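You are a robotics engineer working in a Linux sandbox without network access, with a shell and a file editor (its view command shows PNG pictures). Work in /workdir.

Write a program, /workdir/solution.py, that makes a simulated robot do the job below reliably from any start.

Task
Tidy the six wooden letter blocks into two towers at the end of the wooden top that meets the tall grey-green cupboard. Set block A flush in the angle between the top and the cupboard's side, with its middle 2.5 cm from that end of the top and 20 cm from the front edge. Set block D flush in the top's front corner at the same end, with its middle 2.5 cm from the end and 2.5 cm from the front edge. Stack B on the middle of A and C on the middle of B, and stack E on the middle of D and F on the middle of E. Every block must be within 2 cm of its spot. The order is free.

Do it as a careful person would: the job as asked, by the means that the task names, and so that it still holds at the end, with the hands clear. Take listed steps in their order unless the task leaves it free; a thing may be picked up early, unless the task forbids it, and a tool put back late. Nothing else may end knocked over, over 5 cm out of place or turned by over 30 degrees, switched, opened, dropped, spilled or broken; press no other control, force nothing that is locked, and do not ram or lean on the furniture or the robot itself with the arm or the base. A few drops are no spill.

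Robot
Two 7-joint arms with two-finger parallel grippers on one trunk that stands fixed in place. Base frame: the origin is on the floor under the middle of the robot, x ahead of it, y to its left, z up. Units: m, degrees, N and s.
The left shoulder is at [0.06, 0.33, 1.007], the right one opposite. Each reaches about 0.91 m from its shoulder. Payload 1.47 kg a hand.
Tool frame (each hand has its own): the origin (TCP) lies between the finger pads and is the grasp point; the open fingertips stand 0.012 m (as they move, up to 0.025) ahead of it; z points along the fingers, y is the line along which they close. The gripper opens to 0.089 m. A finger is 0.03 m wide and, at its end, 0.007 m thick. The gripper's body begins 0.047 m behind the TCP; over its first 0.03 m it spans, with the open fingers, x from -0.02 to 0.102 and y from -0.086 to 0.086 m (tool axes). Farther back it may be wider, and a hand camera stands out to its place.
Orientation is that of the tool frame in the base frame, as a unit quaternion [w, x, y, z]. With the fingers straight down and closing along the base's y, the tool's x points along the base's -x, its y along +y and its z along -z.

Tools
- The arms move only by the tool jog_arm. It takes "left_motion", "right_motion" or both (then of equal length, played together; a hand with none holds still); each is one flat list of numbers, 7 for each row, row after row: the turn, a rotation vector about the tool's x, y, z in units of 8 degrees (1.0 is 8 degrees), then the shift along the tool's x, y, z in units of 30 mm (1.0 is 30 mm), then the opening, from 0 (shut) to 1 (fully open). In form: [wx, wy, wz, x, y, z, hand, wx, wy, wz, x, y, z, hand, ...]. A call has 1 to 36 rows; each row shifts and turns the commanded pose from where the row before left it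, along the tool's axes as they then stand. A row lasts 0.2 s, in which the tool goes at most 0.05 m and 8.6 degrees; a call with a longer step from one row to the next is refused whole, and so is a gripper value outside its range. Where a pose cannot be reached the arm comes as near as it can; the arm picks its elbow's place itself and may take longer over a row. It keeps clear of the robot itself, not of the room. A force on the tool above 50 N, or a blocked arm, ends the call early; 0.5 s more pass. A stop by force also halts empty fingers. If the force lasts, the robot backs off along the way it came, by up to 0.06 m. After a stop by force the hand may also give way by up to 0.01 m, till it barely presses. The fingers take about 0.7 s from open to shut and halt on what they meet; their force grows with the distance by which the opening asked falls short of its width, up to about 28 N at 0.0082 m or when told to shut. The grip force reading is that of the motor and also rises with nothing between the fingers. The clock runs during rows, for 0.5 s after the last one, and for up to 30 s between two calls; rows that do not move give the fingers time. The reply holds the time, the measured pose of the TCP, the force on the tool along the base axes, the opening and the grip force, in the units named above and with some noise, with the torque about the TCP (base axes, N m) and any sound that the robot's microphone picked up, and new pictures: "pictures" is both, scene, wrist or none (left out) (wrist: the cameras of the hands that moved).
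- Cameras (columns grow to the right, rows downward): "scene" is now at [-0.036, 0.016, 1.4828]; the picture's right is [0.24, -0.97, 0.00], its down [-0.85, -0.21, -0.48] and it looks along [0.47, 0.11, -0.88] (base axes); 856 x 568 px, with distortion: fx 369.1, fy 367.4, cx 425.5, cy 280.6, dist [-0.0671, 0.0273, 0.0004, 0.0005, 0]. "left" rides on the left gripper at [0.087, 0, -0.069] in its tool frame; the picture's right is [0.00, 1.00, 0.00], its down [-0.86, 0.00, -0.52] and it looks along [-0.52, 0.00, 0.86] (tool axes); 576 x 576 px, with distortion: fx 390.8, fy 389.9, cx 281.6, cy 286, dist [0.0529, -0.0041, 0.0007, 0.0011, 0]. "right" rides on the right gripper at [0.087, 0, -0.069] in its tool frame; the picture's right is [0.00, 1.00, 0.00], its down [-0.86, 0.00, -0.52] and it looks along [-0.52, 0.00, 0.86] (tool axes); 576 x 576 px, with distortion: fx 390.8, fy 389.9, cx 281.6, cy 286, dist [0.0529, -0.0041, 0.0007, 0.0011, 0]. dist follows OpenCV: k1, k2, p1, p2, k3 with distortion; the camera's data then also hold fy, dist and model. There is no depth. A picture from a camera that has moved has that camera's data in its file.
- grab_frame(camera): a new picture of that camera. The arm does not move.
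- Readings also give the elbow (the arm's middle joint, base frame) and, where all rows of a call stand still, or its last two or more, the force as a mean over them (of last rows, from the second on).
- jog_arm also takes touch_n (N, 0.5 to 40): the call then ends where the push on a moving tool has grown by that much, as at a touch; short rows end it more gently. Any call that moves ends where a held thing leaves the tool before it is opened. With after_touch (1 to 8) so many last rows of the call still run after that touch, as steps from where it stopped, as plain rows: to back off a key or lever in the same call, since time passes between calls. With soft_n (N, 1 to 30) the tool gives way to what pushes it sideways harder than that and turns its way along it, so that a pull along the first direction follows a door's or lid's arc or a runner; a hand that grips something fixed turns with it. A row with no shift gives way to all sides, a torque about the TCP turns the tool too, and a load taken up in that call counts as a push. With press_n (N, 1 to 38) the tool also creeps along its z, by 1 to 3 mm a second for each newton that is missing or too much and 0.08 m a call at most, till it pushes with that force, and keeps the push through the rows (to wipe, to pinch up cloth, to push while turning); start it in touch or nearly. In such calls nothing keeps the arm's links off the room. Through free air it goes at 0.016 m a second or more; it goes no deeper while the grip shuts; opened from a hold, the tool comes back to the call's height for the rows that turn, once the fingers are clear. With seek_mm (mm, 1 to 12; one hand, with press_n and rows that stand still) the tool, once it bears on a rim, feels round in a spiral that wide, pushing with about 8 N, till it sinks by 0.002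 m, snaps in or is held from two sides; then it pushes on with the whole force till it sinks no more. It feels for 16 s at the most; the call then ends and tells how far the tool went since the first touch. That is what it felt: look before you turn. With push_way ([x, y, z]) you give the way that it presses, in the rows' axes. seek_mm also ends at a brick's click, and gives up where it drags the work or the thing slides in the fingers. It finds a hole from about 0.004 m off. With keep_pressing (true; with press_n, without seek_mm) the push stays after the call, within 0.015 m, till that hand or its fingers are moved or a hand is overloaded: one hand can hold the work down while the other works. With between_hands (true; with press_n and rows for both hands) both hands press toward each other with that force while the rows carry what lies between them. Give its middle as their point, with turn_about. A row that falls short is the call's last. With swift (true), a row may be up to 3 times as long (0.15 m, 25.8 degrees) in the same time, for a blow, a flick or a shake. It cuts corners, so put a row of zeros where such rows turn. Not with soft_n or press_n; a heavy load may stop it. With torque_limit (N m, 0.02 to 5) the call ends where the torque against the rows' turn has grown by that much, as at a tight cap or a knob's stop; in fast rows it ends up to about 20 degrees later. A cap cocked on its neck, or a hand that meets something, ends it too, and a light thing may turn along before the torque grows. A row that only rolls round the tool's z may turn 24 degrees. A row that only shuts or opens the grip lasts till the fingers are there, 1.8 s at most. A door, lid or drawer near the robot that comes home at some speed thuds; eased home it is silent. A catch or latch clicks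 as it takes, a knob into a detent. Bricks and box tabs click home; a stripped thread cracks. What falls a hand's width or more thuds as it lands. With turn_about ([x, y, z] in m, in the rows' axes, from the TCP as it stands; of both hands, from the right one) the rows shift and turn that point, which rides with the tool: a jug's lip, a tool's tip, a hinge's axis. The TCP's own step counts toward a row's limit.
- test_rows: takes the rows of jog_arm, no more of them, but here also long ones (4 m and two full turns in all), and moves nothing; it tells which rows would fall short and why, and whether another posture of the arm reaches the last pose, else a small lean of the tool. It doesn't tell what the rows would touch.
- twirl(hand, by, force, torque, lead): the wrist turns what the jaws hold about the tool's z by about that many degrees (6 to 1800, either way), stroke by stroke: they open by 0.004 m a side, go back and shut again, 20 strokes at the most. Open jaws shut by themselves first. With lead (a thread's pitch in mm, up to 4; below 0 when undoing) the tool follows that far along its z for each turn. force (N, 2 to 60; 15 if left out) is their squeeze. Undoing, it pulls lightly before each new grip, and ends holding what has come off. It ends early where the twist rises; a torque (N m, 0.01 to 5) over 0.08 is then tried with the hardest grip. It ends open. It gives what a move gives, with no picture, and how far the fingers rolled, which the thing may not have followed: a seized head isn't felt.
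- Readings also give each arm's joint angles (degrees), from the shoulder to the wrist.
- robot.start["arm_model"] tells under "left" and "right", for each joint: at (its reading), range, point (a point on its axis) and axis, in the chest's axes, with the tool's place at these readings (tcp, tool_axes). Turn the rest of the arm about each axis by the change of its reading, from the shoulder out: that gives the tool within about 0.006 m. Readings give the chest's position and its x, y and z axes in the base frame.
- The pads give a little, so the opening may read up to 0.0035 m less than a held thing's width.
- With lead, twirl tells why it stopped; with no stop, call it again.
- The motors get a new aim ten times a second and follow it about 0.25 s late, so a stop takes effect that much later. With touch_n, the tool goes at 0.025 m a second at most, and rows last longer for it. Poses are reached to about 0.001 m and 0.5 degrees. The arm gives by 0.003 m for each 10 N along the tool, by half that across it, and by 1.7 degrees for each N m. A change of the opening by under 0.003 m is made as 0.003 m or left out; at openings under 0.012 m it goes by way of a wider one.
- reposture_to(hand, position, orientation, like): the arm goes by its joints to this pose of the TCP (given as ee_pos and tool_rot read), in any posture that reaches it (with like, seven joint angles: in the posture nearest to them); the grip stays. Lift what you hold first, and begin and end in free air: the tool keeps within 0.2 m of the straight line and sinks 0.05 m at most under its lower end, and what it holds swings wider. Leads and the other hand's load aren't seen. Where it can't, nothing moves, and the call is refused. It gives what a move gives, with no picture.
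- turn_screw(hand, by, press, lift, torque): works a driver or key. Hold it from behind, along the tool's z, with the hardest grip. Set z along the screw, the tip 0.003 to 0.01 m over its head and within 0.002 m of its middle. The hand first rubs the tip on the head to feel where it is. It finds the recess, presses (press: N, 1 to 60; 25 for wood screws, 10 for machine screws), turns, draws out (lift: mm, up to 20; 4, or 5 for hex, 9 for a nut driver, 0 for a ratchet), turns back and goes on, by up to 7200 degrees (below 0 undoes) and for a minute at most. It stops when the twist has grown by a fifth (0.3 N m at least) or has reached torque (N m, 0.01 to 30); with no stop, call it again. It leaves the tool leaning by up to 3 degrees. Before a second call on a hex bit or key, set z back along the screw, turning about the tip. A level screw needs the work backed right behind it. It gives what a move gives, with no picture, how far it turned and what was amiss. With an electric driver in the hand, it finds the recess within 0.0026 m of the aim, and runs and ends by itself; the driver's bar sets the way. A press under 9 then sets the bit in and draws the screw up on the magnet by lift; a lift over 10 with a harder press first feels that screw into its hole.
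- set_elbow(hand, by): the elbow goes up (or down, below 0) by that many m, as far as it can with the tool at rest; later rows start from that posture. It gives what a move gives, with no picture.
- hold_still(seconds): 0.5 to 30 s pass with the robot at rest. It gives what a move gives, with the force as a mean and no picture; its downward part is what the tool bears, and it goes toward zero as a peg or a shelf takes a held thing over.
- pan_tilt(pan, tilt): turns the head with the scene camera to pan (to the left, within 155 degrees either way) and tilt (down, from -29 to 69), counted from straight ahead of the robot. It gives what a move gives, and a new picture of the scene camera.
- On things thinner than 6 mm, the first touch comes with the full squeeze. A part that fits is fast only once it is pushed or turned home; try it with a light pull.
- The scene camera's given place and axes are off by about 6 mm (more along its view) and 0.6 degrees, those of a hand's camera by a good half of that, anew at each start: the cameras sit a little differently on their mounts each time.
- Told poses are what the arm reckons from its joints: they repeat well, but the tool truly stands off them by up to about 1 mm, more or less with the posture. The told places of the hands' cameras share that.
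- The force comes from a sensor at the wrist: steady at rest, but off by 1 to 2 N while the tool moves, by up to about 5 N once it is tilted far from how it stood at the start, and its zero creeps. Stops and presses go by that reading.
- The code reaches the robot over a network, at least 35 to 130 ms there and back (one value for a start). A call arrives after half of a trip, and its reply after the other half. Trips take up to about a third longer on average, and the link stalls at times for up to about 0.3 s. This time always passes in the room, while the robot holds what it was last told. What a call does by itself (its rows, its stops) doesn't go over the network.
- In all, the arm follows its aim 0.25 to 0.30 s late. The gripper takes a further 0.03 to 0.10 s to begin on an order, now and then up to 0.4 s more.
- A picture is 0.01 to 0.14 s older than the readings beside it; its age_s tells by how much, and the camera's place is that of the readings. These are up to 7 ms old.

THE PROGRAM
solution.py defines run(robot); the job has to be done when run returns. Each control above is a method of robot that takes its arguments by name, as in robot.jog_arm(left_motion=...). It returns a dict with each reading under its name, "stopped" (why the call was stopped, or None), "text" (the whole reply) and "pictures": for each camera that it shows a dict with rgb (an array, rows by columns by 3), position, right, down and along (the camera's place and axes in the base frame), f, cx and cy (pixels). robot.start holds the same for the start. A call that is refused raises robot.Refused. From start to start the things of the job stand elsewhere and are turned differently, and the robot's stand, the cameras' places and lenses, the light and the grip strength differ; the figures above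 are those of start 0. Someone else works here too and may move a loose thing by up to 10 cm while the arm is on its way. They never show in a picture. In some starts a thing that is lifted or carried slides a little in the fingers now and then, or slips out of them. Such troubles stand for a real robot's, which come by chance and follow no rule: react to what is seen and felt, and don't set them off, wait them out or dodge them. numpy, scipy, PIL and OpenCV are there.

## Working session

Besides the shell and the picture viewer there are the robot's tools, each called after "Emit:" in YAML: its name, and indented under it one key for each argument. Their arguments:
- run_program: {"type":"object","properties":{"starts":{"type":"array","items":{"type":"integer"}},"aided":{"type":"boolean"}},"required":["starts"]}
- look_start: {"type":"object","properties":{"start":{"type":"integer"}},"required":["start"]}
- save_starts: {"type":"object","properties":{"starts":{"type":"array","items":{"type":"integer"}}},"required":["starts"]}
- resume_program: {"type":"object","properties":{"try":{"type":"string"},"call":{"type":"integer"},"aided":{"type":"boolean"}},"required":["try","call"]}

Start 0 reads:
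clock: 0.0
left_ee_pos: [0.3522, 0.3004, 1.1591]
left_tool_rot: [0.0, -0.001, 1.0, 0.0]
left_wrist_force: [0.0, 0.0, 0.0]
left_wrist_torque: [0.0, 0.0, 0.0]
left_grip_width: 0.0888
left_grip_force: 0.0
left_joint angles: [58.2, -40.8, -29.8, 113.3, -19.4, 102.8, -149.5]
left_elbow: [-0.0011, 0.4772, 1.259]
right_ee_pos: [0.3881, -0.0506, 1.0738]
right_tool_rot: [0.0, -0.001, 1.0, 0.0]
right_wrist_force: [0.0, 0.0, 0.0]
right_wrist_torque: [0.0, 0.0, 0.0]
right_grip_width: 0.0888
right_grip_force: 0.0
right_joint angles: [36.5, -9.4, 3.5, 109.5, 0.6, 79.9, -140.2]
right_elbow: [0.0611, -0.325, 1.305]
chest position: [0.0001, 0.0, 1.007]
chest axes: [[1.0, 0.0004, 0.0], [-0.0004, 1.0, 0.0], [0.0, 0.0, 1.0]]
head pan, tilt: [13.7, 61.4]
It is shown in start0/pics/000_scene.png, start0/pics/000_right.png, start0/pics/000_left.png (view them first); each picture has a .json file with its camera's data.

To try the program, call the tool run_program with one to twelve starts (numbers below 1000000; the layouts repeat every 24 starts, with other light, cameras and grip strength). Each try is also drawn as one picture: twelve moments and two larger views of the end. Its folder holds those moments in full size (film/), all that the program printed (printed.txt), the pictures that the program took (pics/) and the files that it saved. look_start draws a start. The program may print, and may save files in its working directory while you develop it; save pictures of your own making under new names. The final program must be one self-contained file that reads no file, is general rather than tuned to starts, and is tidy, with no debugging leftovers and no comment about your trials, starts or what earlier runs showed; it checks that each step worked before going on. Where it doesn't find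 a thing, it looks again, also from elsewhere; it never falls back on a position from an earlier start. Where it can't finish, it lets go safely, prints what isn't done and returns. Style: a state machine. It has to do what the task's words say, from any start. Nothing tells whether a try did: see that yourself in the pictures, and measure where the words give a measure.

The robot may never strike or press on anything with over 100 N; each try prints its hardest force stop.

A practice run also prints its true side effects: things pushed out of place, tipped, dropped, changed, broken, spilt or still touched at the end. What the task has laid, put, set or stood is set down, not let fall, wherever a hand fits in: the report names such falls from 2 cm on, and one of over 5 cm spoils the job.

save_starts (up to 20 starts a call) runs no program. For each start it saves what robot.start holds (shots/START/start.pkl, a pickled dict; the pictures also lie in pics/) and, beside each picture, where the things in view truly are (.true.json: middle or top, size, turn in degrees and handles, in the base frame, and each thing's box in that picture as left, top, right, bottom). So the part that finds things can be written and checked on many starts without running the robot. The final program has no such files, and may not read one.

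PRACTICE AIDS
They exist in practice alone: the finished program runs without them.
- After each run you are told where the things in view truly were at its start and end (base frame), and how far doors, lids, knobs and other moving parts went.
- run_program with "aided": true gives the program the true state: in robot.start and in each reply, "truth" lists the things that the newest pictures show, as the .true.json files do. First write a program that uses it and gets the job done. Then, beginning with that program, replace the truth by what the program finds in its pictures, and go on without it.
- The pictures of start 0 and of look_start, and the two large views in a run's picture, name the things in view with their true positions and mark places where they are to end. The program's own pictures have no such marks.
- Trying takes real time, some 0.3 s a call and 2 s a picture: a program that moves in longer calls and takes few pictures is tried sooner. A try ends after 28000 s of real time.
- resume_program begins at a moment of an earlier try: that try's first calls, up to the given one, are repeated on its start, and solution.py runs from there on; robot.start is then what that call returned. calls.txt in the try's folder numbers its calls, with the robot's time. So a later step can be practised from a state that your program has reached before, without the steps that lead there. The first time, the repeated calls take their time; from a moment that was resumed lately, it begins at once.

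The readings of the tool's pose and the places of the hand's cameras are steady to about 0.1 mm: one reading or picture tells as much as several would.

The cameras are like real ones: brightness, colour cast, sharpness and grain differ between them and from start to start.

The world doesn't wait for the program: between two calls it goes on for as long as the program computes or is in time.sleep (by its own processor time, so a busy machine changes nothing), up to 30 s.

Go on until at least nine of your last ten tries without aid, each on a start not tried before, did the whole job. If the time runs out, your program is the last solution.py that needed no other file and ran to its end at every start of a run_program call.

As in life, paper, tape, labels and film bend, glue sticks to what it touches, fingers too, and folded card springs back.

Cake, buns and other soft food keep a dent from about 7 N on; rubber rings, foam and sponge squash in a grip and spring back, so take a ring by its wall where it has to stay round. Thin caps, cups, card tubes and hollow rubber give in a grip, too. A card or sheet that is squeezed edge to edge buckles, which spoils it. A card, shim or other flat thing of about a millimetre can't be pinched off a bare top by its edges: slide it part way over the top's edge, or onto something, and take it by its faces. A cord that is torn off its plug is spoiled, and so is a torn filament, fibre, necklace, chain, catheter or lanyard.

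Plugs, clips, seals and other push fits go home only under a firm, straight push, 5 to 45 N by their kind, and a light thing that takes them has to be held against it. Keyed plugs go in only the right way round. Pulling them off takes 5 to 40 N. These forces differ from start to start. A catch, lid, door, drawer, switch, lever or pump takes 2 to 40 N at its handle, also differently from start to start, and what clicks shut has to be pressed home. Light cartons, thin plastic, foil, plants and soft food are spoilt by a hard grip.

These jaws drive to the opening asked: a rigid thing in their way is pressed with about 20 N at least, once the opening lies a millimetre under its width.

```bash
cd /workdir; ls -laR . | head -50; cat start0/pics/*.json; nproc; free -g; python3 -c "import cv2, scipy, numpy; print(cv2.__version__, scipy.__version__, numpy.__version__)"; python3 --version
```

```text
.:
total 16
drwxr-xr-x  4 agent agent 4096 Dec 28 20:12 .
drwxr-xr-x 22 root  root  4096 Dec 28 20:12 ..
drwxr-xr-x  2 agent agent 4096 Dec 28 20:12 pics
drwxr-xr-x  3 agent agent 4096 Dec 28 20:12 start0

./pics:
total 8
drwxr-xr-x 2 agent agent 4096 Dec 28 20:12 .
drwxr-xr-x 4 agent agent 4096 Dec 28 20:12 ..

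./start0:
total 12
drwxr-xr-x 3 agent agent 4096 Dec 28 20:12 .
drwxr-xr-x 4 agent agent 4096 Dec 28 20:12 ..
drwxr-xr-x 2 agent agent 4096 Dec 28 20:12 pics

./start0/pics:
total 1536
drwxr-xr-x 2 agent agent   4096 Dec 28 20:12 .
drwxr-xr-x 3 agent agent   4096 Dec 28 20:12 ..
-rw-r--r-- 1 agent agent    268 Jan  1  1970 000_left.json
-rw-r--r-- 1 agent agent 398690 Jan  1  1970 000_left.png
-rw-r--r-- 1 agent agent    275 Jan  1  1970 000_right.json
-rw-r--r-- 1 agent agent 439434 Jan  1  1970 000_right.png
-rw-r--r-- 1 agent agent    274 Jan  1  1970 000_scene.json
-rw-r--r-- 1 agent agent 705940 Jan  1  1970 000_scene.png
{"position": [0.2659, 0.3, 1.2284], "right": [-0.0027, 1.0, -0.0005], "down": [0.856, 0.0026, 0.5169], "along": [0.5169, 0.001, -0.856], "f": 390.8, "cx": 281.6, "cy": 286.0, "fy": 389.9, "dist": [0.0529, -0.0041, 0.0007, 0.0011, 0], "model": "radial", "age_s": 0.022}{"position": [0.3012, -0.0511, 1.1421], "right": [-0.0019, 1.0, -0.0008], "down": [0.8559, 0.0021, 0.5172], "along": [0.5172, 0.0002, -0.8559], "f": 390.8, "cx": 281.6, "cy": 286.0, "fy": 389.9, "dist": [0.0529, -0.0041, 0.0007, 0.0011, 0], "model": "radial", "age_s": 0.032}{"position": [-0.036, 0.016, 1.4828], "right": [0.2371, -0.9715, 0.0], "down": [-0.8526, -0.2081, -0.4793], "along": [0.4657, 0.1136, -0.8776], "f": 369.1, "cx": 425.5, "cy": 280.6, "fy": 367.4, "dist": [-0.0671, 0.0273, 0.0004, 0.0005, 0], "model": "radial", "age_s": 0.02}2
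               total        used        free      shared  buff/cache   available
Mem:               3           0           3           0           0           3
Swap:              0           0           0
4.12.0 1.16.1 2.3.5
Python 3.13.15
```

View /workdir/start0/pics/000_scene.png

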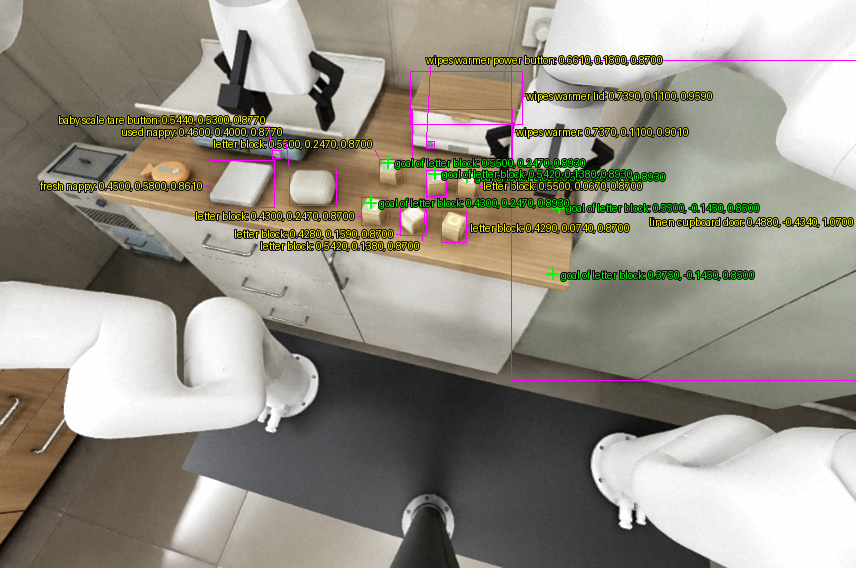

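View /workdir/start0/pics/000_right.png

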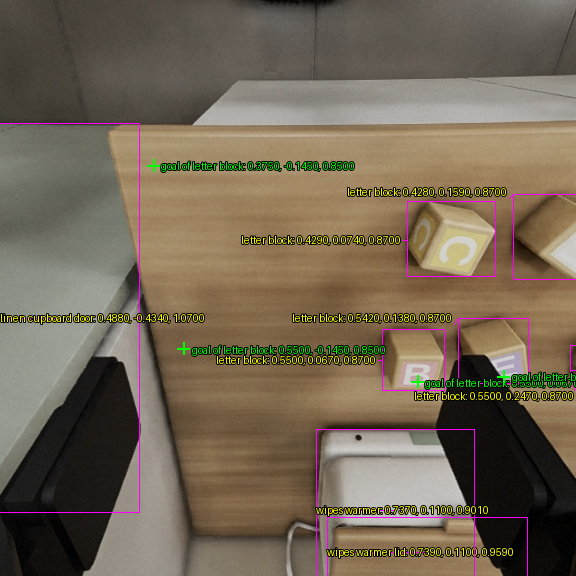

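View /workdir/start0/pics/000_left.png

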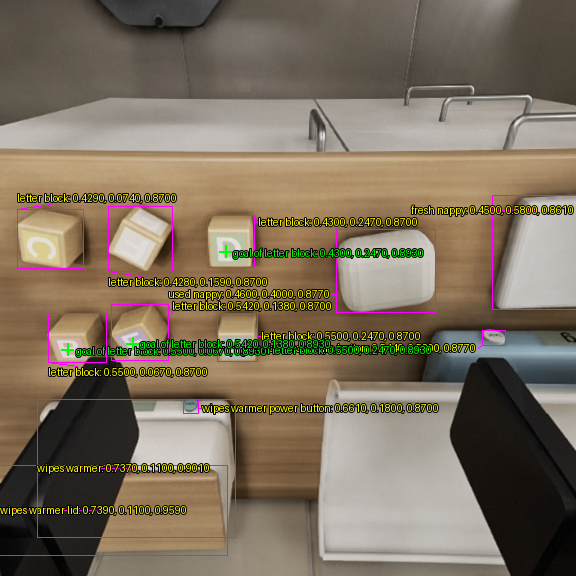

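Emit:
save_starts:
  starts: [0,1,2,3,4,5,6,7,8,9,10,11]

```text
shots/0: start.pkl, pics/000_scene.true.json, pics/000_right.true.json, pics/000_left.true.json
shots/1: start.pkl, pics/000_scene.true.json, pics/000_right.true.json, pics/000_left.true.json
shots/2: start.pkl, pics/000_scene.true.json, pics/000_right.true.json, pics/000_left.true.json
shots/3: start.pkl, pics/000_scene.true.json, pics/000_right.true.json, pics/000_left.true.json
shots/4: start.pkl, pics/000_scene.true.json, pics/000_right.true.json, pics/000_left.true.json
shots/5: start.pkl, pics/000_scene.true.json, pics/000_right.true.json, pics/000_left.true.json
shots/6: start.pkl, pics/000_scene.true.json, pics/000_right.true.json, pics/000_left.true.json
shots/7: start.pkl, pics/000_scene.true.json, pics/000_right.true.json, pics/000_left.true.json
shots/8: start.pkl, pics/000_scene.true.json, pics/000_right.true.json, pics/000_left.true.json
shots/9: start.pkl, pics/000_scene.true.json, pics/000_right.true.json, pics/000_left.true.json
shots/10: start.pkl, pics/000_scene.true.json, pics/000_right.true.json, pics/000_left.true.json
shots/11: start.pkl, pics/000_scene.true.json, pics/000_right.true.json, pics/000_left.true.json
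```

```bash
cd /workdir; ls shots/0 shots/0/pics; cat shots/0/pics/000_scene.true.json; python3 -c "
import pickle
s=pickle.load(open('shots/0/start.pkl','rb'))
for k,v in s.items():
    if k=='pictures':
        for c,p in v.items(): print(c,{a:(b if a!='rgb' else b.shape) for a,b in p.items()})
    else: print(k,repr(v))
"
```

```text
shots/0:
pics
start.pkl

shots/0/pics:
000_left.json
000_left.png
000_left.true.json
000_right.json
000_right.png
000_right.true.json
000_scene.json
000_scene.png
000_scene.true.json
{"time_s": 0.0, "things": [{"name": "letter block", "centre": [0.55, 0.247, 0.87], "size": [0.04, 0.04, 0.04], "yaw": 90.0, "tilt": 0, "foot_top_z": [0.85, 0.89], "box": [379, 159, 401, 185]}, {"name": "letter block", "centre": [0.55, 0.067, 0.87], "size": [0.04, 0.04, 0.04], "yaw": 90.0, "tilt": 0, "foot_top_z": [0.85, 0.89], "box": [457, 171, 479, 199]}, {"name": "letter block", "centre": [0.429, 0.074, 0.87], "size": [0.04, 0.04, 0.04], "yaw": -12.0, "tilt": 0, "foot_top_z": [0.85, 0.89], "box": [441, 211, 466, 242]}, {"name": "letter block", "centre": [0.43, 0.247, 0.87], "size": [0.04, 0.04, 0.04], "yaw": 90.0, "tilt": 0, "foot_top_z": [0.85, 0.89], "box": [361, 197, 387, 225]}, {"name": "letter block", "centre": [0.542, 0.138, 0.87], "size": [0.04, 0.04, 0.04], "yaw": 111.0, "tilt": 0, "foot_top_z": [0.85, 0.89], "box": [426, 170, 446, 196]}, {"name": "letter block", "centre": [0.428, 0.159, 0.87], "size": [0.04, 0.04, 0.04], "yaw": -123.0, "tilt": 0, "foot_top_z": [0.85, 0.89], "box": [400, 204, 426, 235]}, {"name": "used nappy", "centre": [0.46, 0.4, 0.877], "corners": [[0.423, 0.433, 0.884], [0.437, 0.357, 0.87], [0.496, 0.367, 0.884], [0.483, 0.444, 0.883]], "top_z": 0.904, "box": [289, 169, 336, 205]}, {"name": "linen cupboard door", "centre": [0.488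, -0.434, 1.07], "handles": [[0.443, -0.64, 1.05]], "moves": "turns", "axis": [0.0, 0.0, -1.0], "pivot": [0.481, -0.192, 0.0], "now": 0.0, "shut_open": [0.0, 100.0], "box": [511, 60, 868, 380]}, {"name": "wipes warmer lid", "centre": [0.739, 0.11, 0.959], "handles": [[0.658, 0.11, 0.957]], "moves": "turns", "axis": [0.0, 1.0, 0.0], "pivot": [0.812, 0.11, 0.955], "now": -0.0, "shut_open": [0.0, 105.0], "box": [410, 71, 522, 124]}, {"name": "baby scale tare button", "centre": [0.544, 0.53, 0.877], "handles": [[0.541, 0.53, 0.877]], "moves": "slides", "axis": [1.0, 0.0, 0.0], "now": -0.0, "shut_open": [0.0, 0.002], "box": [272, 150, 281, 158]}, {"name": "wipes warmer power button", "centre": [0.661, 0.18, 0.87], "handles": [[0.658, 0.18, 0.87]], "moves": "slides", "axis": [1.0, 0.0, 0.0], "now": -0.0, "shut_open": [0.0, 0.002], "box": [426, 141, 434, 148]}, {"name": "fresh nappy", "centre": [0.45, 0.58, 0.861], "corners": [[0.389, 0.63, 0.862], [0.395, 0.525, 0.862], [0.51, 0.531, 0.86], [0.505, 0.636, 0.86]], "top_z": 0.872, "box": [209, 160, 274, 207]}, {"name": "wipes warmer", "centre": [0.737, 0.11, 0.901], "size": [0.236, 0.151, 0.103], "yaw": -90.0, "tilt": 0, "foot_top_z": [0.85, 0.953], "box": [412, 109, 512, 159]}]}stopped None
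text 'clock: 0.0\nleft_ee_pos: [0.3522, 0.3004, 1.1591]\nleft_tool_rot: [0.0, -0.001, 1.0, 0.0]\nleft_wrist_force: [0.0, 0.0, 0.0]\nleft_wrist_torque: [0.0, 0.0, 0.0]\nleft_grip_width: 0.0888\nleft_grip_force: 0.0\nleft_joint angles: [58.2, -40.8, -29.8, 113.3, -19.4, 102.8, -149.5]\nleft_elbow: [-0.0011, 0.4772, 1.259]\nright_ee_pos: [0.3881, -0.0506, 1.0738]\nright_tool_rot: [0.0, -0.001, 1.0, 0.0]\nright_wrist_force: [0.0, 0.0, 0.0]\nright_wrist_torque: [0.0, 0.0, 0.0]\nright_grip_width: 0.0888\nright_grip_force: 0.0\nright_joint angles: [36.5, -9.4, 3.5, 109.5, 0.6, 79.9, -140.2]\nright_elbow: [0.0611, -0.325, 1.305]\nchest position: [0.0001, 0.0, 1.007]\nchest axes: [[1.0, 0.0004, 0.0], [-0.0004, 1.0, 0.0], [0.0, 0.0, 1.0]]\nhead pan, tilt: [13.7, 61.4]'
clock 0.0
left_ee_pos [0.3522, 0.3004, 1.1591]
left_tool_rot [0.0, -0.001, 1.0, 0.0]
left_wrist_force [0.0, 0.0, 0.0]
left_wrist_torque [0.0, 0.0, 0.0]
left_grip_width 0.0888
left_grip_force 0.0
left_joint angles [58.2, -40.8, -29.8, 113.3, -19.4, 102.8, -149.5]
left_elbow [-0.0011, 0.4772, 1.259]
right_ee_pos [0.3881, -0.0506, 1.0738]
right_tool_rot [0.0, -0.001, 1.0, 0.0]
right_wrist_force [0.0, 0.0, 0.0]
right_wrist_torque [0.0, 0.0, 0.0]
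right_grip_width 0.0888
right_grip_force 0.0
right_joint angles [36.5, -9.4, 3.5, 109.5, 0.6, 79.9, -140.2]
right_elbow [0.0611, -0.325, 1.305]
chest position [0.0001, 0.0, 1.007]
chest axes [[1.0, 0.0004, 0.0], [-0.0004, 1.0, 0.0], [0.0, 0.0, 1.0]]
head pan, tilt [13.7, 61.4]
scene {'position': array([-0.036 ,  0.016 ,  1.4828]), 'right': array([ 0.2371, -0.9715,  0.    ]), 'down': array([-0.8526, -0.2081, -0.4793]), 'along': array([ 0.4657,  0.1136, -0.8776]), 'f': 369.1, 'cx': 425.5, 'cy': 280.6, 'fy': 367.4, 'dist': array([-0.0671,  0.0273,  0.0004,  0.0005,  0.    ]), 'model': 'radial', 'age_s': 0.02, 'rgb': (568, 856, 3)}
right {'position': array([ 0.3012, -0.0511,  1.1421]), 'right': array([-1.9e-03,  1.0e+00, -8.0e-04]), 'down': array([0.8559, 0.0021, 0.5172]), 'along': array([ 5.172e-01,  2.000e-04, -8.559e-01]), 'f': 390.8, 'cx': 281.6, 'cy': 286.0, 'fy': 389.9, 'dist': array([ 0.0529, -0.0041,  0.0007,  0.0011,  0.    ]), 'model': 'radial', 'age_s': 0.032, 'rgb': (576, 576, 3)}
left {'position': array([0.2659, 0.3   , 1.2284]), 'right': array([-2.7e-03,  1.0e+00, -5.0e-04]), 'down': array([0.856 , 0.0026, 0.5169]), 'along': array([ 0.5169,  0.001 , -0.856 ]), 'f': 390.8, 'cx': 281.6, 'cy': 286.0, 'fy': 389.9, 'dist': array([ 0.0529, -0.0041,  0.0007,  0.0011,  0.    ]), 'model': 'radial', 'age_s': 0.022, 'rgb': (576, 576, 3)}
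arm_model {'left': {'at': [58.24, -40.78, -29.75, 113.26, -19.41, 102.81, -149.52], 'range': [[-175.0, 175.0], [-116.0, 118.0], [-175.0, 175.0], [-3.0, 181.0], [-175.0, 175.0], [-95.0, 178.0], [-175.0, 175.0]], 'point': [[0.06, 0.33, 0.0], [0.06, 0.33, 0.0], [-0.0407, 0.4927, 0.2219], [-0.0004, 0.4771, 0.2516], [0.2868, 0.3387, 0.3989], [0.2868, 0.3387, 0.3989], [0.3524, 0.3002, 0.3019]], 'axis': [[0.0, 0.0, -1.0], [0.8503, 0.5263, 0.0], [0.3438, -0.5553, -0.7573], [0.5404, 0.7765, -0.3241], [-0.8413, 0.4929, -0.2218], [0.5055, 0.8628, 0.0], [0.0, 0.0, 1.0]], 'slides': [False, False, False, False, False, False, False], 'tcp': [0.3524, 0.3002, 0.1521], 'tool_axes': [[-1.0, -0.0019, 0.0], [-0.0019, 1.0, 0.0], [0.0, 0.0, -1.0]]}, 'right': {'at': [36.55, -9.4, 3.5, 109.5, 0.57, 79.88, -140.15], 'range': [[-175.0, 175.0], [-116.0, 118.0], [-175.0, 175.0], [-3.0, 181.0], [-175.0, 175.0], [-95.0, 178.0], [-175.0, 175.0]], 'point': [[0.06, -0.33, 0.0], [0.06, -0.33, 0.0], [0.0216, -0.3585, 0.2891], [0.0612, -0.3251, 0.2976], [0.3298, -0.0995, 0.3137], [0.3298, -0.0995, 0.3137], [0.3882, -0.0508, 0.2167]], 'axis': [[0.0, 0.0, 1.0], [-0.5955, 0.8034, 0.0], [-0.1311, -0.0972, 0.9866], [-0.6427, 0.7661, -0.01], [0.7553, 0.6314, -0.1758], [-0.6414, 0.7672, -0.0002], [0.0001, -0.0002, -1.0]], 'slides': [False, False, False, False, False, False, False], 'tcp': [0.3882, -0.0509, 0.0669], 'tool_axes': [[-1.0, -0.0008, -0.0001], [-0.0008, 1.0, -0.0002], [0.0001, -0.0002, -1.0]]}}
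```

View /workdir/shots/0/pics/000_scene.png

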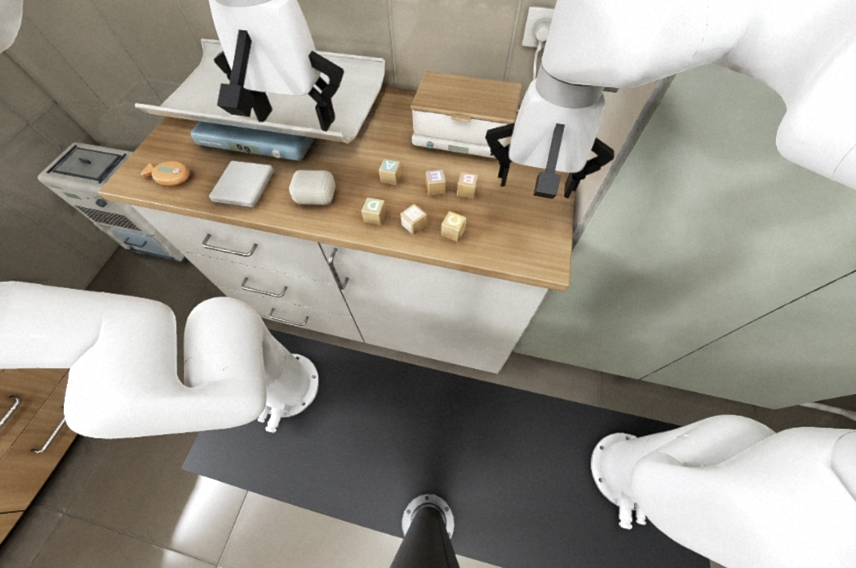

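Emit:
save_starts:
  starts: [12,13,14,15,16,17,18,19,20,21,22,23]

```text
shots/12: start.pkl, pics/000_scene.true.json, pics/000_right.true.json, pics/000_left.true.json
shots/13: start.pkl, pics/000_scene.true.json, pics/000_right.true.json, pics/000_left.true.json
shots/14: start.pkl, pics/000_scene.true.json, pics/000_right.true.json, pics/000_left.true.json
shots/15: start.pkl, pics/000_scene.true.json, pics/000_right.true.json, pics/000_left.true.json
shots/16: start.pkl, pics/000_scene.true.json, pics/000_right.true.json, pics/000_left.true.json
shots/17: start.pkl, pics/000_scene.true.json, pics/000_right.true.json, pics/000_left.true.json
shots/18: start.pkl, pics/000_scene.true.json, pics/000_right.true.json, pics/000_left.true.json
shots/19: start.pkl, pics/000_scene.true.json, pics/000_right.true.json, pics/000_left.true.json
shots/20: start.pkl, pics/000_scene.true.json, pics/000_right.true.json, pics/000_left.true.json
shots/21: start.pkl, pics/000_scene.true.json, pics/000_right.true.json, pics/000_left.true.json
shots/22: start.pkl, pics/000_scene.true.json, pics/000_right.true.json, pics/000_left.true.json
shots/23: start.pkl, pics/000_scene.true.json, pics/000_right.true.json, pics/000_left.true.json
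```

```bash
cd /workdir; mkdir -p dev; cat > dev/mont.py <<'E'
import sys, cv2, numpy as np
def mont(files, cols, scale=1.0, labels=None):
    ims=[]
    for i,f in enumerate(files):
        im=cv2.imread(f) if isinstance(f,str) else f
        im=cv2.resize(im,None,fx=scale,fy=scale,interpolation=cv2.INTER_AREA if scale<1 else cv2.INTER_CUBIC)
        if labels: cv2.putText(im,str(labels[i]),(5,20),0,0.6,(0,0,255),2)
        ims.append(im)
    h=max(i.shape[0] for i in ims); w=max(i.shape[1] for i in ims)
    rows=(len(ims)+cols-1)//cols
    out=np.zeros((rows*h,cols*w,3),np.uint8)
    for k,im in enumerate(ims):
        out[k//cols*h:k//cols*h+im.shape[0],k%cols*w:k%cols*w+im.shape[1]]=im
    return out
E
python3 -c "
import sys; sys.path.insert(0,'dev')
from mont import *
cv2.imwrite('dev/m1.png',mont([f'shots/{i}/pics/000_scene.png' for i in range(1,7)],2,0.9,list(range(1,7))))
cv2.imwrite('dev/m2.png',mont([f'shots/{i}/pics/000_scene.png' for i in range(7,13)],2,0.9,list(range(7,13))))
"
python3 -c "
import json,pickle
for i in range(12):
    s=pickle.load(open(f'shots/{i}/start.pkl','rb'))
    t=json.load(open(f'shots/{i}/pics/000_scene.true.json'))['things']
    print(i,s['left_ee_pos'],s['right_ee_pos'],s['chest position'],s['chest axes'][0],s['head pan, tilt'])
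    print('   ',[(x['centre'],x['yaw']) for x in t if x['name']=='letter block'])
    print('   ',[(x['name'][:12],x['centre'],x.get('pivot')) for x in t if x['name'] in('linen cupboard door','wipes warmer','used nappy')])
"
```

```text
0 [0.3522, 0.3004, 1.1591] [0.3881, -0.0506, 1.0738] [0.0001, 0.0, 1.007] [1.0, 0.0004, 0.0] [13.7, 61.4]
    [([0.55, 0.247, 0.87], 90.0), ([0.55, 0.067, 0.87], 90.0), ([0.429, 0.074, 0.87], -12.0), ([0.43, 0.247, 0.87], 90.0), ([0.542, 0.138, 0.87], 111.0), ([0.428, 0.159, 0.87], -123.0)]
    [('used nappy', [0.46, 0.4, 0.877], None), ('linen cupboa', [0.488, -0.434, 1.07], [0.481, -0.192, 0.0]), ('wipes warmer', [0.737, 0.11, 0.901], None)]
1 [0.4252, 0.3173, 1.0663] [0.3813, -0.0891, 1.1432] [0.0, 0.0001, 1.0071] [1.0, 0.0, 0.0] [5.6, 43.6]
    [([0.602, 0.294, 0.87], -107.0), ([0.6, 0.101, 0.87], 90.0), ([0.496, 0.099, 0.87], -170.0), ([0.48, 0.281, 0.87], 90.0), ([0.61, 0.191, 0.87], 90.0), ([0.509, 0.198, 0.87], 137.0)]
    [('used nappy', [0.51, 0.4, 0.877], None), ('linen cupboa', [0.538, -0.434, 1.07], [0.531, -0.192, 0.0])]
2 [0.364, 0.1467, 1.128] [0.3663, -0.1391, 1.1558] [-0.0, 0.0001, 1.007] [1.0, 0.0004, 0.0] [-11.7, 42.0]
    [([0.65, 0.121, 0.87], 90.0), ([0.643, -0.042, 0.87], 125.0), ([0.53, -0.059, 0.87], 90.0), ([0.53, 0.121, 0.87], 90.0), ([0.647, 0.037, 0.87], -170.0), ([0.549, 0.022, 0.87], 111.0)]
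    [('used nappy', [0.56, 0.3, 0.877], None)]
3 [0.3593, 0.1566, 1.0868] [0.3696, -0.1299, 1.1636] [0.0, 0.0001, 1.0071] [1.0, 0.0004, 0.0] [11.5, 39.3]
    [([0.75, 0.179, 0.87], 90.0), ([0.75, -0.001, 0.87], 90.0), ([0.638, 0.012, 0.87], 104.0), ([0.63, 0.179, 0.87], 90.0), ([0.76, 0.089, 0.87], 90.0), ([0.632, 0.075, 0.87], -165.0)]
    [('used nappy', [0.66, 0.3, 0.877], None)]
4 [0.3543, 0.2975, 1.1033] [0.3914, -0.0084, 1.1381] [-0.0002, -0.0001, 1.0071] [1.0, 0.0004, 0.0] [1.9, 53.0]
    [([0.562, 0.304, 0.87], 83.0), ([0.55, 0.115, 0.87], 90.0), ([0.43, 0.115, 0.87], 90.0), ([0.43, 0.295, 0.87], 90.0), ([0.567, 0.214, 0.87], 37.0), ([0.44, 0.205, 0.87], 90.0)]
    [('used nappy', [0.46, 0.4, 0.877], None), ('linen cupboa', [0.488, -0.434, 1.07], [0.481, -0.192, 0.0]), ('wipes warmer', [0.737, 0.11, 0.901], None)]
5 [0.3129, 0.2353, 1.1456] [0.4616, -0.0396, 1.1274] [-0.0001, 0.0002, 1.0069] [1.0, 0.0, 0.0] [0.5, 52.7]
    [([0.612, 0.288, 0.87], -88.0), ([0.598, 0.124, 0.87], 105.0), ([0.477, 0.124, 0.87], 167.0), ([0.48, 0.29, 0.87], 90.0), ([0.61, 0.2, 0.87], 90.0), ([0.497, 0.218, 0.87], 172.0)]
    [('used nappy', [0.51, 0.4, 0.877], None), ('linen cupboa', [0.538, -0.434, 1.07], [0.531, -0.192, 0.0]), ('wipes warmer', [0.788, 0.11, 0.901], None)]
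6 [0.3513, 0.1744, 1.1709] [0.3807, -0.0914, 1.0852] [0.0, 0.0001, 1.007] [1.0, 0.0004, 0.0] [-12.0, 53.1]
    [([0.6, 0.204, 0.87], 90.0), ([0.6, 0.024, 0.87], 90.0), ([0.475, 0.006, 0.87], -146.0), ([0.48, 0.204, 0.87], 90.0), ([0.619, 0.106, 0.87], -62.0), ([0.497, 0.123, 0.87], -169.0)]
    [('used nappy', [0.51, 0.35, 0.877], None), ('linen cupboa', [0.538, -0.484, 1.07], [0.531, -0.242, 0.0])]
7 [0.3989, 0.2338, 1.117] [0.3844, -0.0752, 1.1759] [0.0, -0.0002, 1.0071] [1.0, 0.0004, 0.0] [-11.1, 58.1]
    [([0.6, 0.24, 0.87], 90.0), ([0.6, 0.06, 0.87], 90.0), ([0.48, 0.06, 0.87], 90.0), ([0.48, 0.24, 0.87], 90.0), ([0.593, 0.157, 0.87], 54.0), ([0.504, 0.169, 0.87], -41.0)]
    [('used nappy', [0.51, 0.35, 0.877], None), ('linen cupboa', [0.538, -0.484, 1.07], [0.531, -0.242, 0.0])]
8 [0.3515, 0.1744, 1.1259] [0.3716, -0.123, 1.1086] [0.0002, 0.0001, 1.007] [1.0, 0.0004, 0.0] [11.1, 43.9]
    [([0.659, 0.135, 0.87], -94.0), ([0.662, -0.041, 0.87], -6.0), ([0.531, -0.022, 0.87], 162.0), ([0.53, 0.146, 0.87], 90.0), ([0.668, 0.058, 0.87], 169.0), ([0.548, 0.047, 0.87], 100.0)]
    [('used nappy', [0.56, 0.3, 0.877], None)]
9 [0.2617, 0.6762, 1.1585] [0.3858, -0.0674, 1.1172] [0.0001, -0.0002, 1.0068] [1.0, 0.0004, 0.0] [19.4, 55.4]
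    [([0.6, 0.307, 0.87], 90.0), ([0.6, 0.127, 0.87], 90.0), ([0.48, 0.127, 0.87], 90.0), ([0.48, 0.307, 0.87], 90.0), ([0.61, 0.217, 0.87], 90.0), ([0.504, 0.235, 0.87], 154.0)]
    [('linen cupboa', [0.538, -0.434, 1.07], [0.531, -0.192, 0.0])]
10 [0.3237, 0.6315, 1.1506] [0.3815, -0.0875, 1.1605] [-0.0002, 0.0001, 1.0071] [1.0, 0.0, 0.0] [-20.5, 56.7]
    [([0.605, 0.177, 0.87], -86.0), ([0.6, 0.014, 0.87], 90.0), ([0.48, 0.014, 0.87], 90.0), ([0.48, 0.194, 0.87], 90.0), ([0.605, 0.093, 0.87], 50.0), ([0.507, 0.095, 0.87], -129.0)]
    [('used nappy', [0.51, 0.35, 0.877], None), ('linen cupboa', [0.538, -0.484, 1.07], [0.531, -0.242, 0.0])]
11 [0.3277, 0.6276, 1.1209] [0.3796, -0.096, 1.1312] [0.0, -0.0002, 1.0071] [1.0, 0.0004, 0.0] [16.9, 56.3]
    [([0.6, 0.18, 0.87], 90.0), ([0.6, 0.0, 0.87], 90.0), ([0.48, 0.0, 0.87], 90.0), ([0.48, 0.18, 0.87], 90.0), ([0.59, 0.086, 0.87], 149.0), ([0.497, 0.077, 0.87], -114.0)]
    [('used nappy', [0.51, 0.35, 0.877], None), ('linen cupboa', [0.538, -0.484, 1.07], [0.531, -0.242, 0.0])]
```

View /workdir/dev/m1.png

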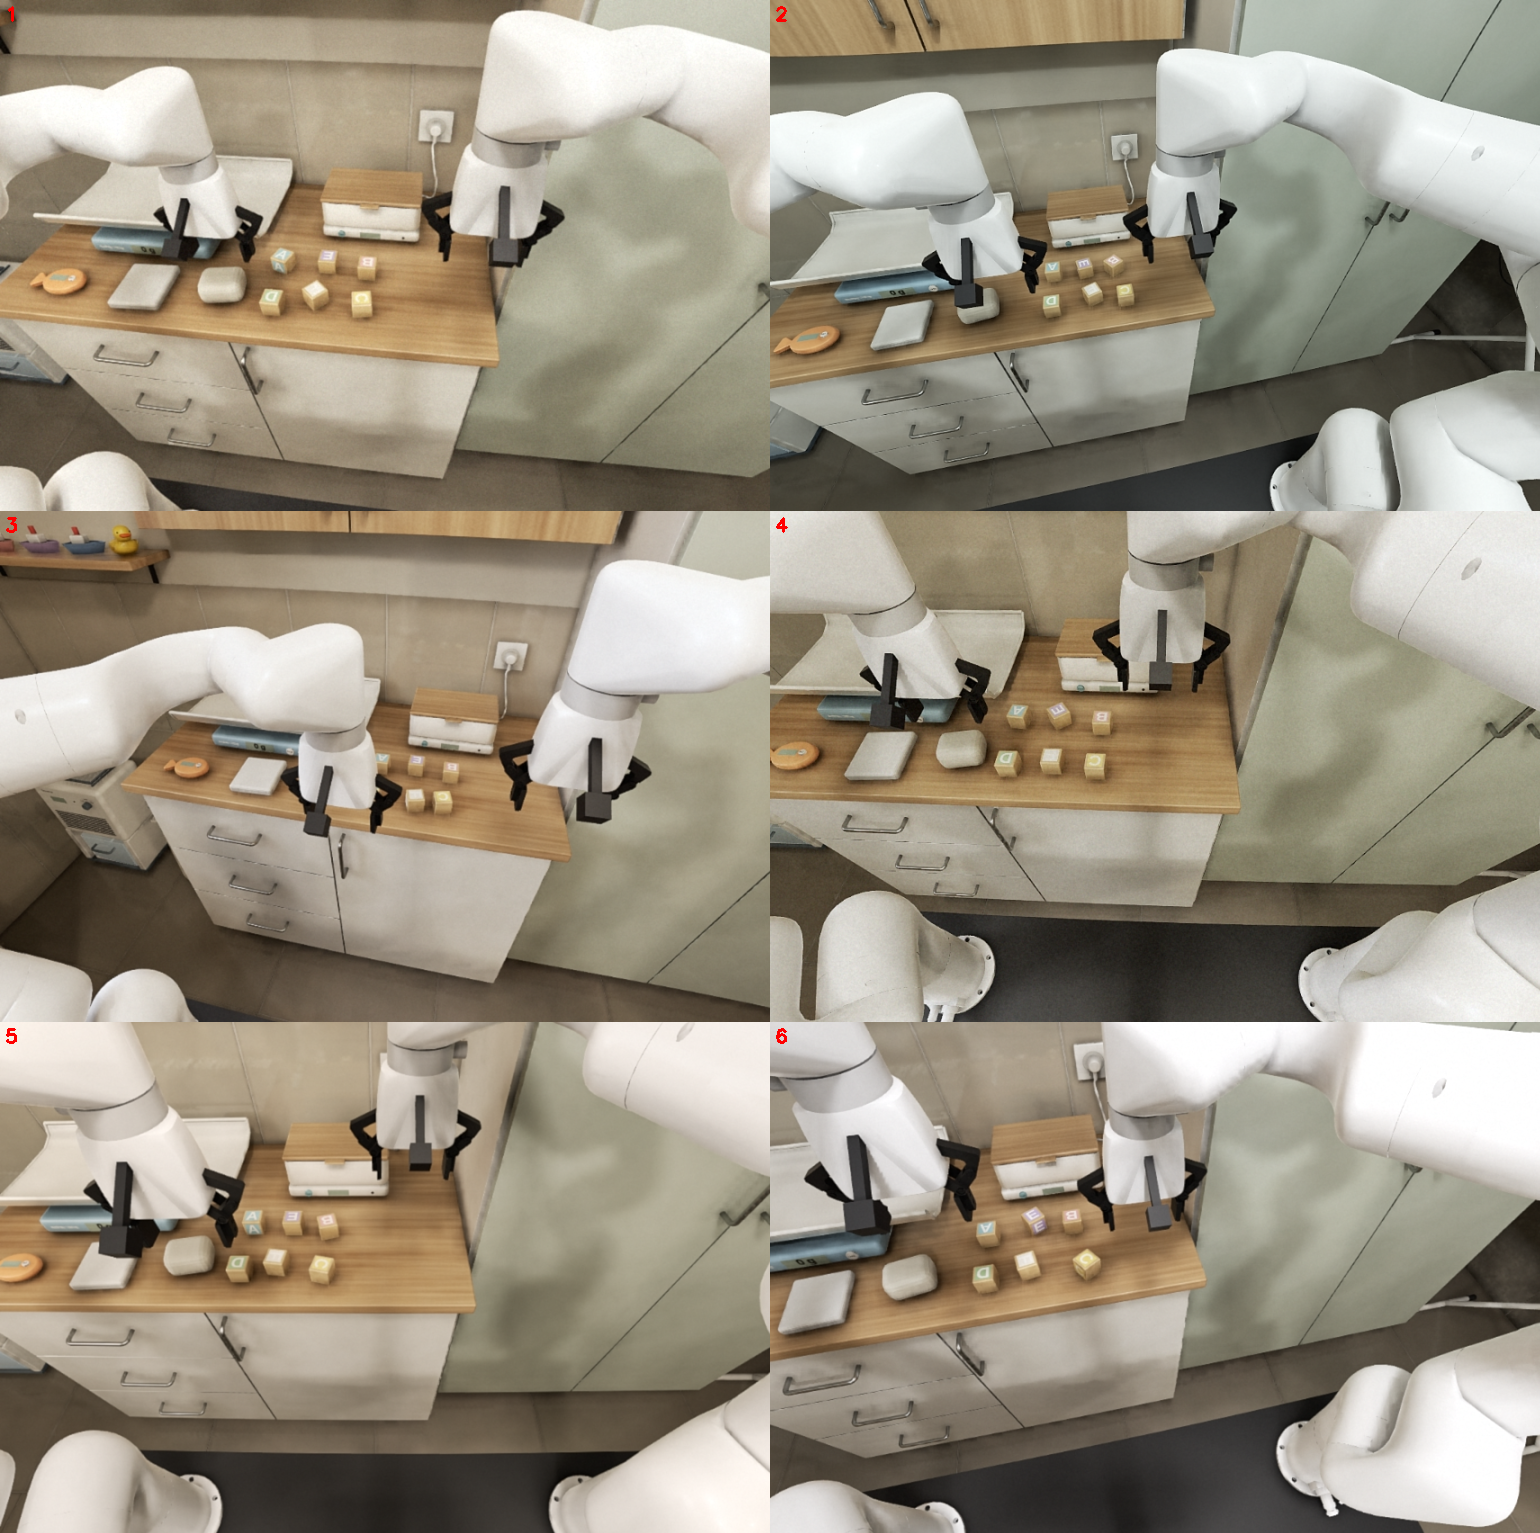

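```bash
cd /workdir; python3 -c "
import json,pickle
for i in range(12,24):
    s=pickle.load(open(f'shots/{i}/start.pkl','rb'))
    t=json.load(open(f'shots/{i}/pics/000_scene.true.json'))['things']
    print(i,s['left_ee_pos'],s['right_ee_pos'],s['chest position'],s['chest axes'][0],s['head pan, tilt'])
    print('   ',[(x['centre'][:2],x['yaw'],x['size'][0]) for x in t if x['name']=='letter block'])
    print('   ',[(x['name'][:12],x['centre'],x.get('pivot')) for x in t if x['name'] in('linen cupboard door','wipes warmer','used nappy')])
"
```

```text
12 [0.3469, 0.3063, 1.1036] [0.3189, -0.0305, 1.1549] [0.0, 0.0001, 1.007] [1.0, 0.0004, 0.0] [-0.7, 40.2]
    [([0.55, 0.282], 90.0, 0.04), ([0.55, 0.102], 90.0, 0.04), ([0.416, 0.1], 178.0, 0.04), ([0.43, 0.282], 90.0, 0.04), ([0.573, 0.18], 142.0, 0.04), ([0.44, 0.192], 90.0, 0.04)]
    [('used nappy', [0.46, 0.4, 0.877], None), ('linen cupboa', [0.488, -0.434, 1.07], [0.481, -0.192, 0.0])]
13 [0.3595, 0.2915, 1.0966] [0.386, -0.0638, 1.092] [-0.0001, 0.0, 1.0071] [1.0, 0.0004, 0.0] [20.0, 52.6]
    [([0.55, 0.26], 90.0, 0.04), ([0.567, 0.068], 47.0, 0.04), ([0.43, 0.08], 90.0, 0.04), ([0.43, 0.26], 90.0, 0.04), ([0.56, 0.17], 90.0, 0.04), ([0.45, 0.175], 5.0, 0.04)]
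    [('used nappy', [0.46, 0.4, 0.877], None), ('linen cupboa', [0.488, -0.434, 1.07], [0.481, -0.192, 0.0]), ('wipes warmer', [0.737, 0.11, 0.901], None)]
14 [0.2894, 0.6585, 1.1421] [0.3827, -0.0828, 1.1435] [0.0001, 0.0001, 1.0071] [1.0, 0.0, 0.0] [18.0, 55.1]
    [([0.55, 0.238], 90.0, 0.04), ([0.533, 0.068], 83.0, 0.04), ([0.43, 0.058], 90.0, 0.04), ([0.43, 0.238], 90.0, 0.04), ([0.56, 0.148], 90.0, 0.04), ([0.431, 0.134], 6.0, 0.04)]
    [('linen cupboa', [0.488, -0.434, 1.07], [0.481, -0.192, 0.0]), ('used nappy', [0.46, 0.4, 0.877], None)]
15 [0.3304, 0.2101, 1.1431] [0.3781, -0.1009, 1.1667] [0.0, -0.0, 1.007] [1.0, 0.0004, 0.0] [4.8, 43.3]
    [([0.569, 0.24], -89.0, 0.04), ([0.55, 0.056], 90.0, 0.04), ([0.43, 0.056], 90.0, 0.04), ([0.43, 0.236], 90.0, 0.04), ([0.552, 0.135], 159.0, 0.04), ([0.448, 0.137], -94.0, 0.04)]
    [('used nappy', [0.46, 0.35, 0.877], None), ('linen cupboa', [0.488, -0.484, 1.07], [0.481, -0.242, 0.0])]
16 [0.3265, 0.2161, 1.1627] [0.3831, -0.0795, 1.1149] [-0.0, -0.0001, 1.0071] [1.0, 0.0, 0.0] [-2.2, 57.4]
    [([0.55, 0.192], 90.0, 0.04), ([0.543, 0.025], -71.0, 0.04), ([0.43, 0.012], 90.0, 0.04), ([0.43, 0.192], 90.0, 0.04), ([0.56, 0.102], 90.0, 0.04), ([0.423, 0.119], -42.0, 0.04)]
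    [('used nappy', [0.46, 0.35, 0.877], None), ('linen cupboa', [0.488, -0.484, 1.07], [0.481, -0.242, 0.0]), ('wipes warmer', [0.738, 0.06, 0.901], None)]
17 [0.3345, 0.2037, 1.1329] [0.3851, -0.0694, 1.1352] [0.0001, -0.0001, 1.0069] [1.0, 0.0004, 0.0] [13.1, 47.4]
    [([0.7, 0.23], 90.0, 0.04), ([0.713, 0.073], 40.0, 0.04), ([0.592, 0.063], 22.0, 0.04), ([0.58, 0.23], 90.0, 0.04), ([0.71, 0.14], 90.0, 0.04), ([0.59, 0.14], 90.0, 0.04)]
    [('used nappy', [0.61, 0.35, 0.877], None)]
18 [0.3231, 0.221, 1.153] [0.3665, -0.1375, 1.0774] [0.0, -0.0, 1.0071] [1.0, 0.0004, 0.0] [10.9, 47.5]
    [([0.6, 0.21], 90.0, 0.04), ([0.617, 0.014], -158.0, 0.04), ([0.48, 0.03], 90.0, 0.04), ([0.48, 0.21], 90.0, 0.04), ([0.599, 0.101], 119.0, 0.04), ([0.49, 0.12], 90.0, 0.04)]
    [('used nappy', [0.51, 0.35, 0.877], None), ('linen cupboa', [0.538, -0.484, 1.07], [0.531, -0.242, 0.0])]
19 [0.3347, 0.6215, 1.0955] [0.3681, -0.1329, 1.1413] [-0.0, -0.0001, 1.0071] [1.0, 0.0004, 0.0] [1.3, 42.2]
    [([0.7, 0.173], 90.0, 0.04), ([0.688, -0.023], 5.0, 0.04), ([0.58, -0.007], 90.0, 0.04), ([0.58, 0.173], 90.0, 0.04), ([0.703, 0.082], -131.0, 0.04), ([0.59, 0.083], 90.0, 0.04)]
    [('used nappy', [0.61, 0.35, 0.877], None), ('linen cupboa', [0.638, -0.484, 1.07], [0.631, -0.242, 0.0])]
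20 [0.2978, 0.6523, 1.1122] [0.3834, -0.0812, 1.1586] [0.0, -0.0003, 1.007] [1.0, 0.0004, 0.0] [11.0, 48.0]
    [([0.55, 0.224], 90.0, 0.04), ([0.552, 0.032], 11.0, 0.04), ([0.43, 0.044], 90.0, 0.04), ([0.43, 0.224], 90.0, 0.04), ([0.543, 0.136], -126.0, 0.04), ([0.43, 0.116], -124.0, 0.04)]
    [('linen cupboa', [0.488, -0.434, 1.07], [0.481, -0.192, 0.0]), ('used nappy', [0.46, 0.4, 0.877], None)]
21 [0.4566, 0.4573, 1.0821] [0.3914, 0.0162, 1.1101] [0.0001, -0.0, 1.0069] [1.0, 0.0004, 0.0] [25.1, 55.7]
    [([0.6, 0.335], 90.0, 0.04), ([0.6, 0.155], 90.0, 0.04), ([0.494, 0.138], -12.0, 0.04), ([0.48, 0.335], 90.0, 0.04), ([0.61, 0.245], 90.0, 0.04), ([0.476, 0.263], -108.0, 0.04)]
    [('used nappy', [0.51, 0.45, 0.877], None), ('linen cupboa', [0.538, -0.384, 1.07], [0.531, -0.142, 0.0])]
22 [0.319, 0.6353, 1.073] [0.3776, -0.1022, 1.1391] [-0.0001, 0.0, 1.007] [1.0, 0.0004, 0.0] [11.1, 44.9]
    [([0.6, 0.208], 90.0, 0.04), ([0.593, 0.01], -134.0, 0.04), ([0.495, 0.007], -127.0, 0.04), ([0.48, 0.208], 90.0, 0.04), ([0.615, 0.099], 91.0, 0.04), ([0.473, 0.105], 49.0, 0.04)]
    [('used nappy', [0.51, 0.35, 0.877], None), ('linen cupboa', [0.538, -0.484, 1.07], [0.531, -0.242, 0.0])]
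23 [0.319, 0.6354, 1.1706] [0.3684, -0.1327, 1.0912] [-0.0001, -0.0002, 1.007] [1.0, 0.0004, 0.0] [13.6, 34.4]
    [([0.7, 0.219], 90.0, 0.04), ([0.692, 0.034], 92.0, 0.04), ([0.574, 0.017], 146.0, 0.04), ([0.58, 0.219], 90.0, 0.04), ([0.715, 0.109], 58.0, 0.04), ([0.59, 0.129], 90.0, 0.04)]
    [('linen cupboa', [0.638, -0.484, 1.07], [0.631, -0.242, 0.0])]
```

```bash
cd /workdir; python3 -c "
import sys; sys.path.insert(0,'dev')
from mont import *
fs=[f'shots/{i}/pics/000_{c}.png' for i,c in [(0,'right'),(0,'left'),(4,'right'),(13,'left'),(12,'right'),(16,'left')]]
cv2.imwrite('dev/m1.png',mont(fs,3,1.0))
"
```

```text
(no output)
```

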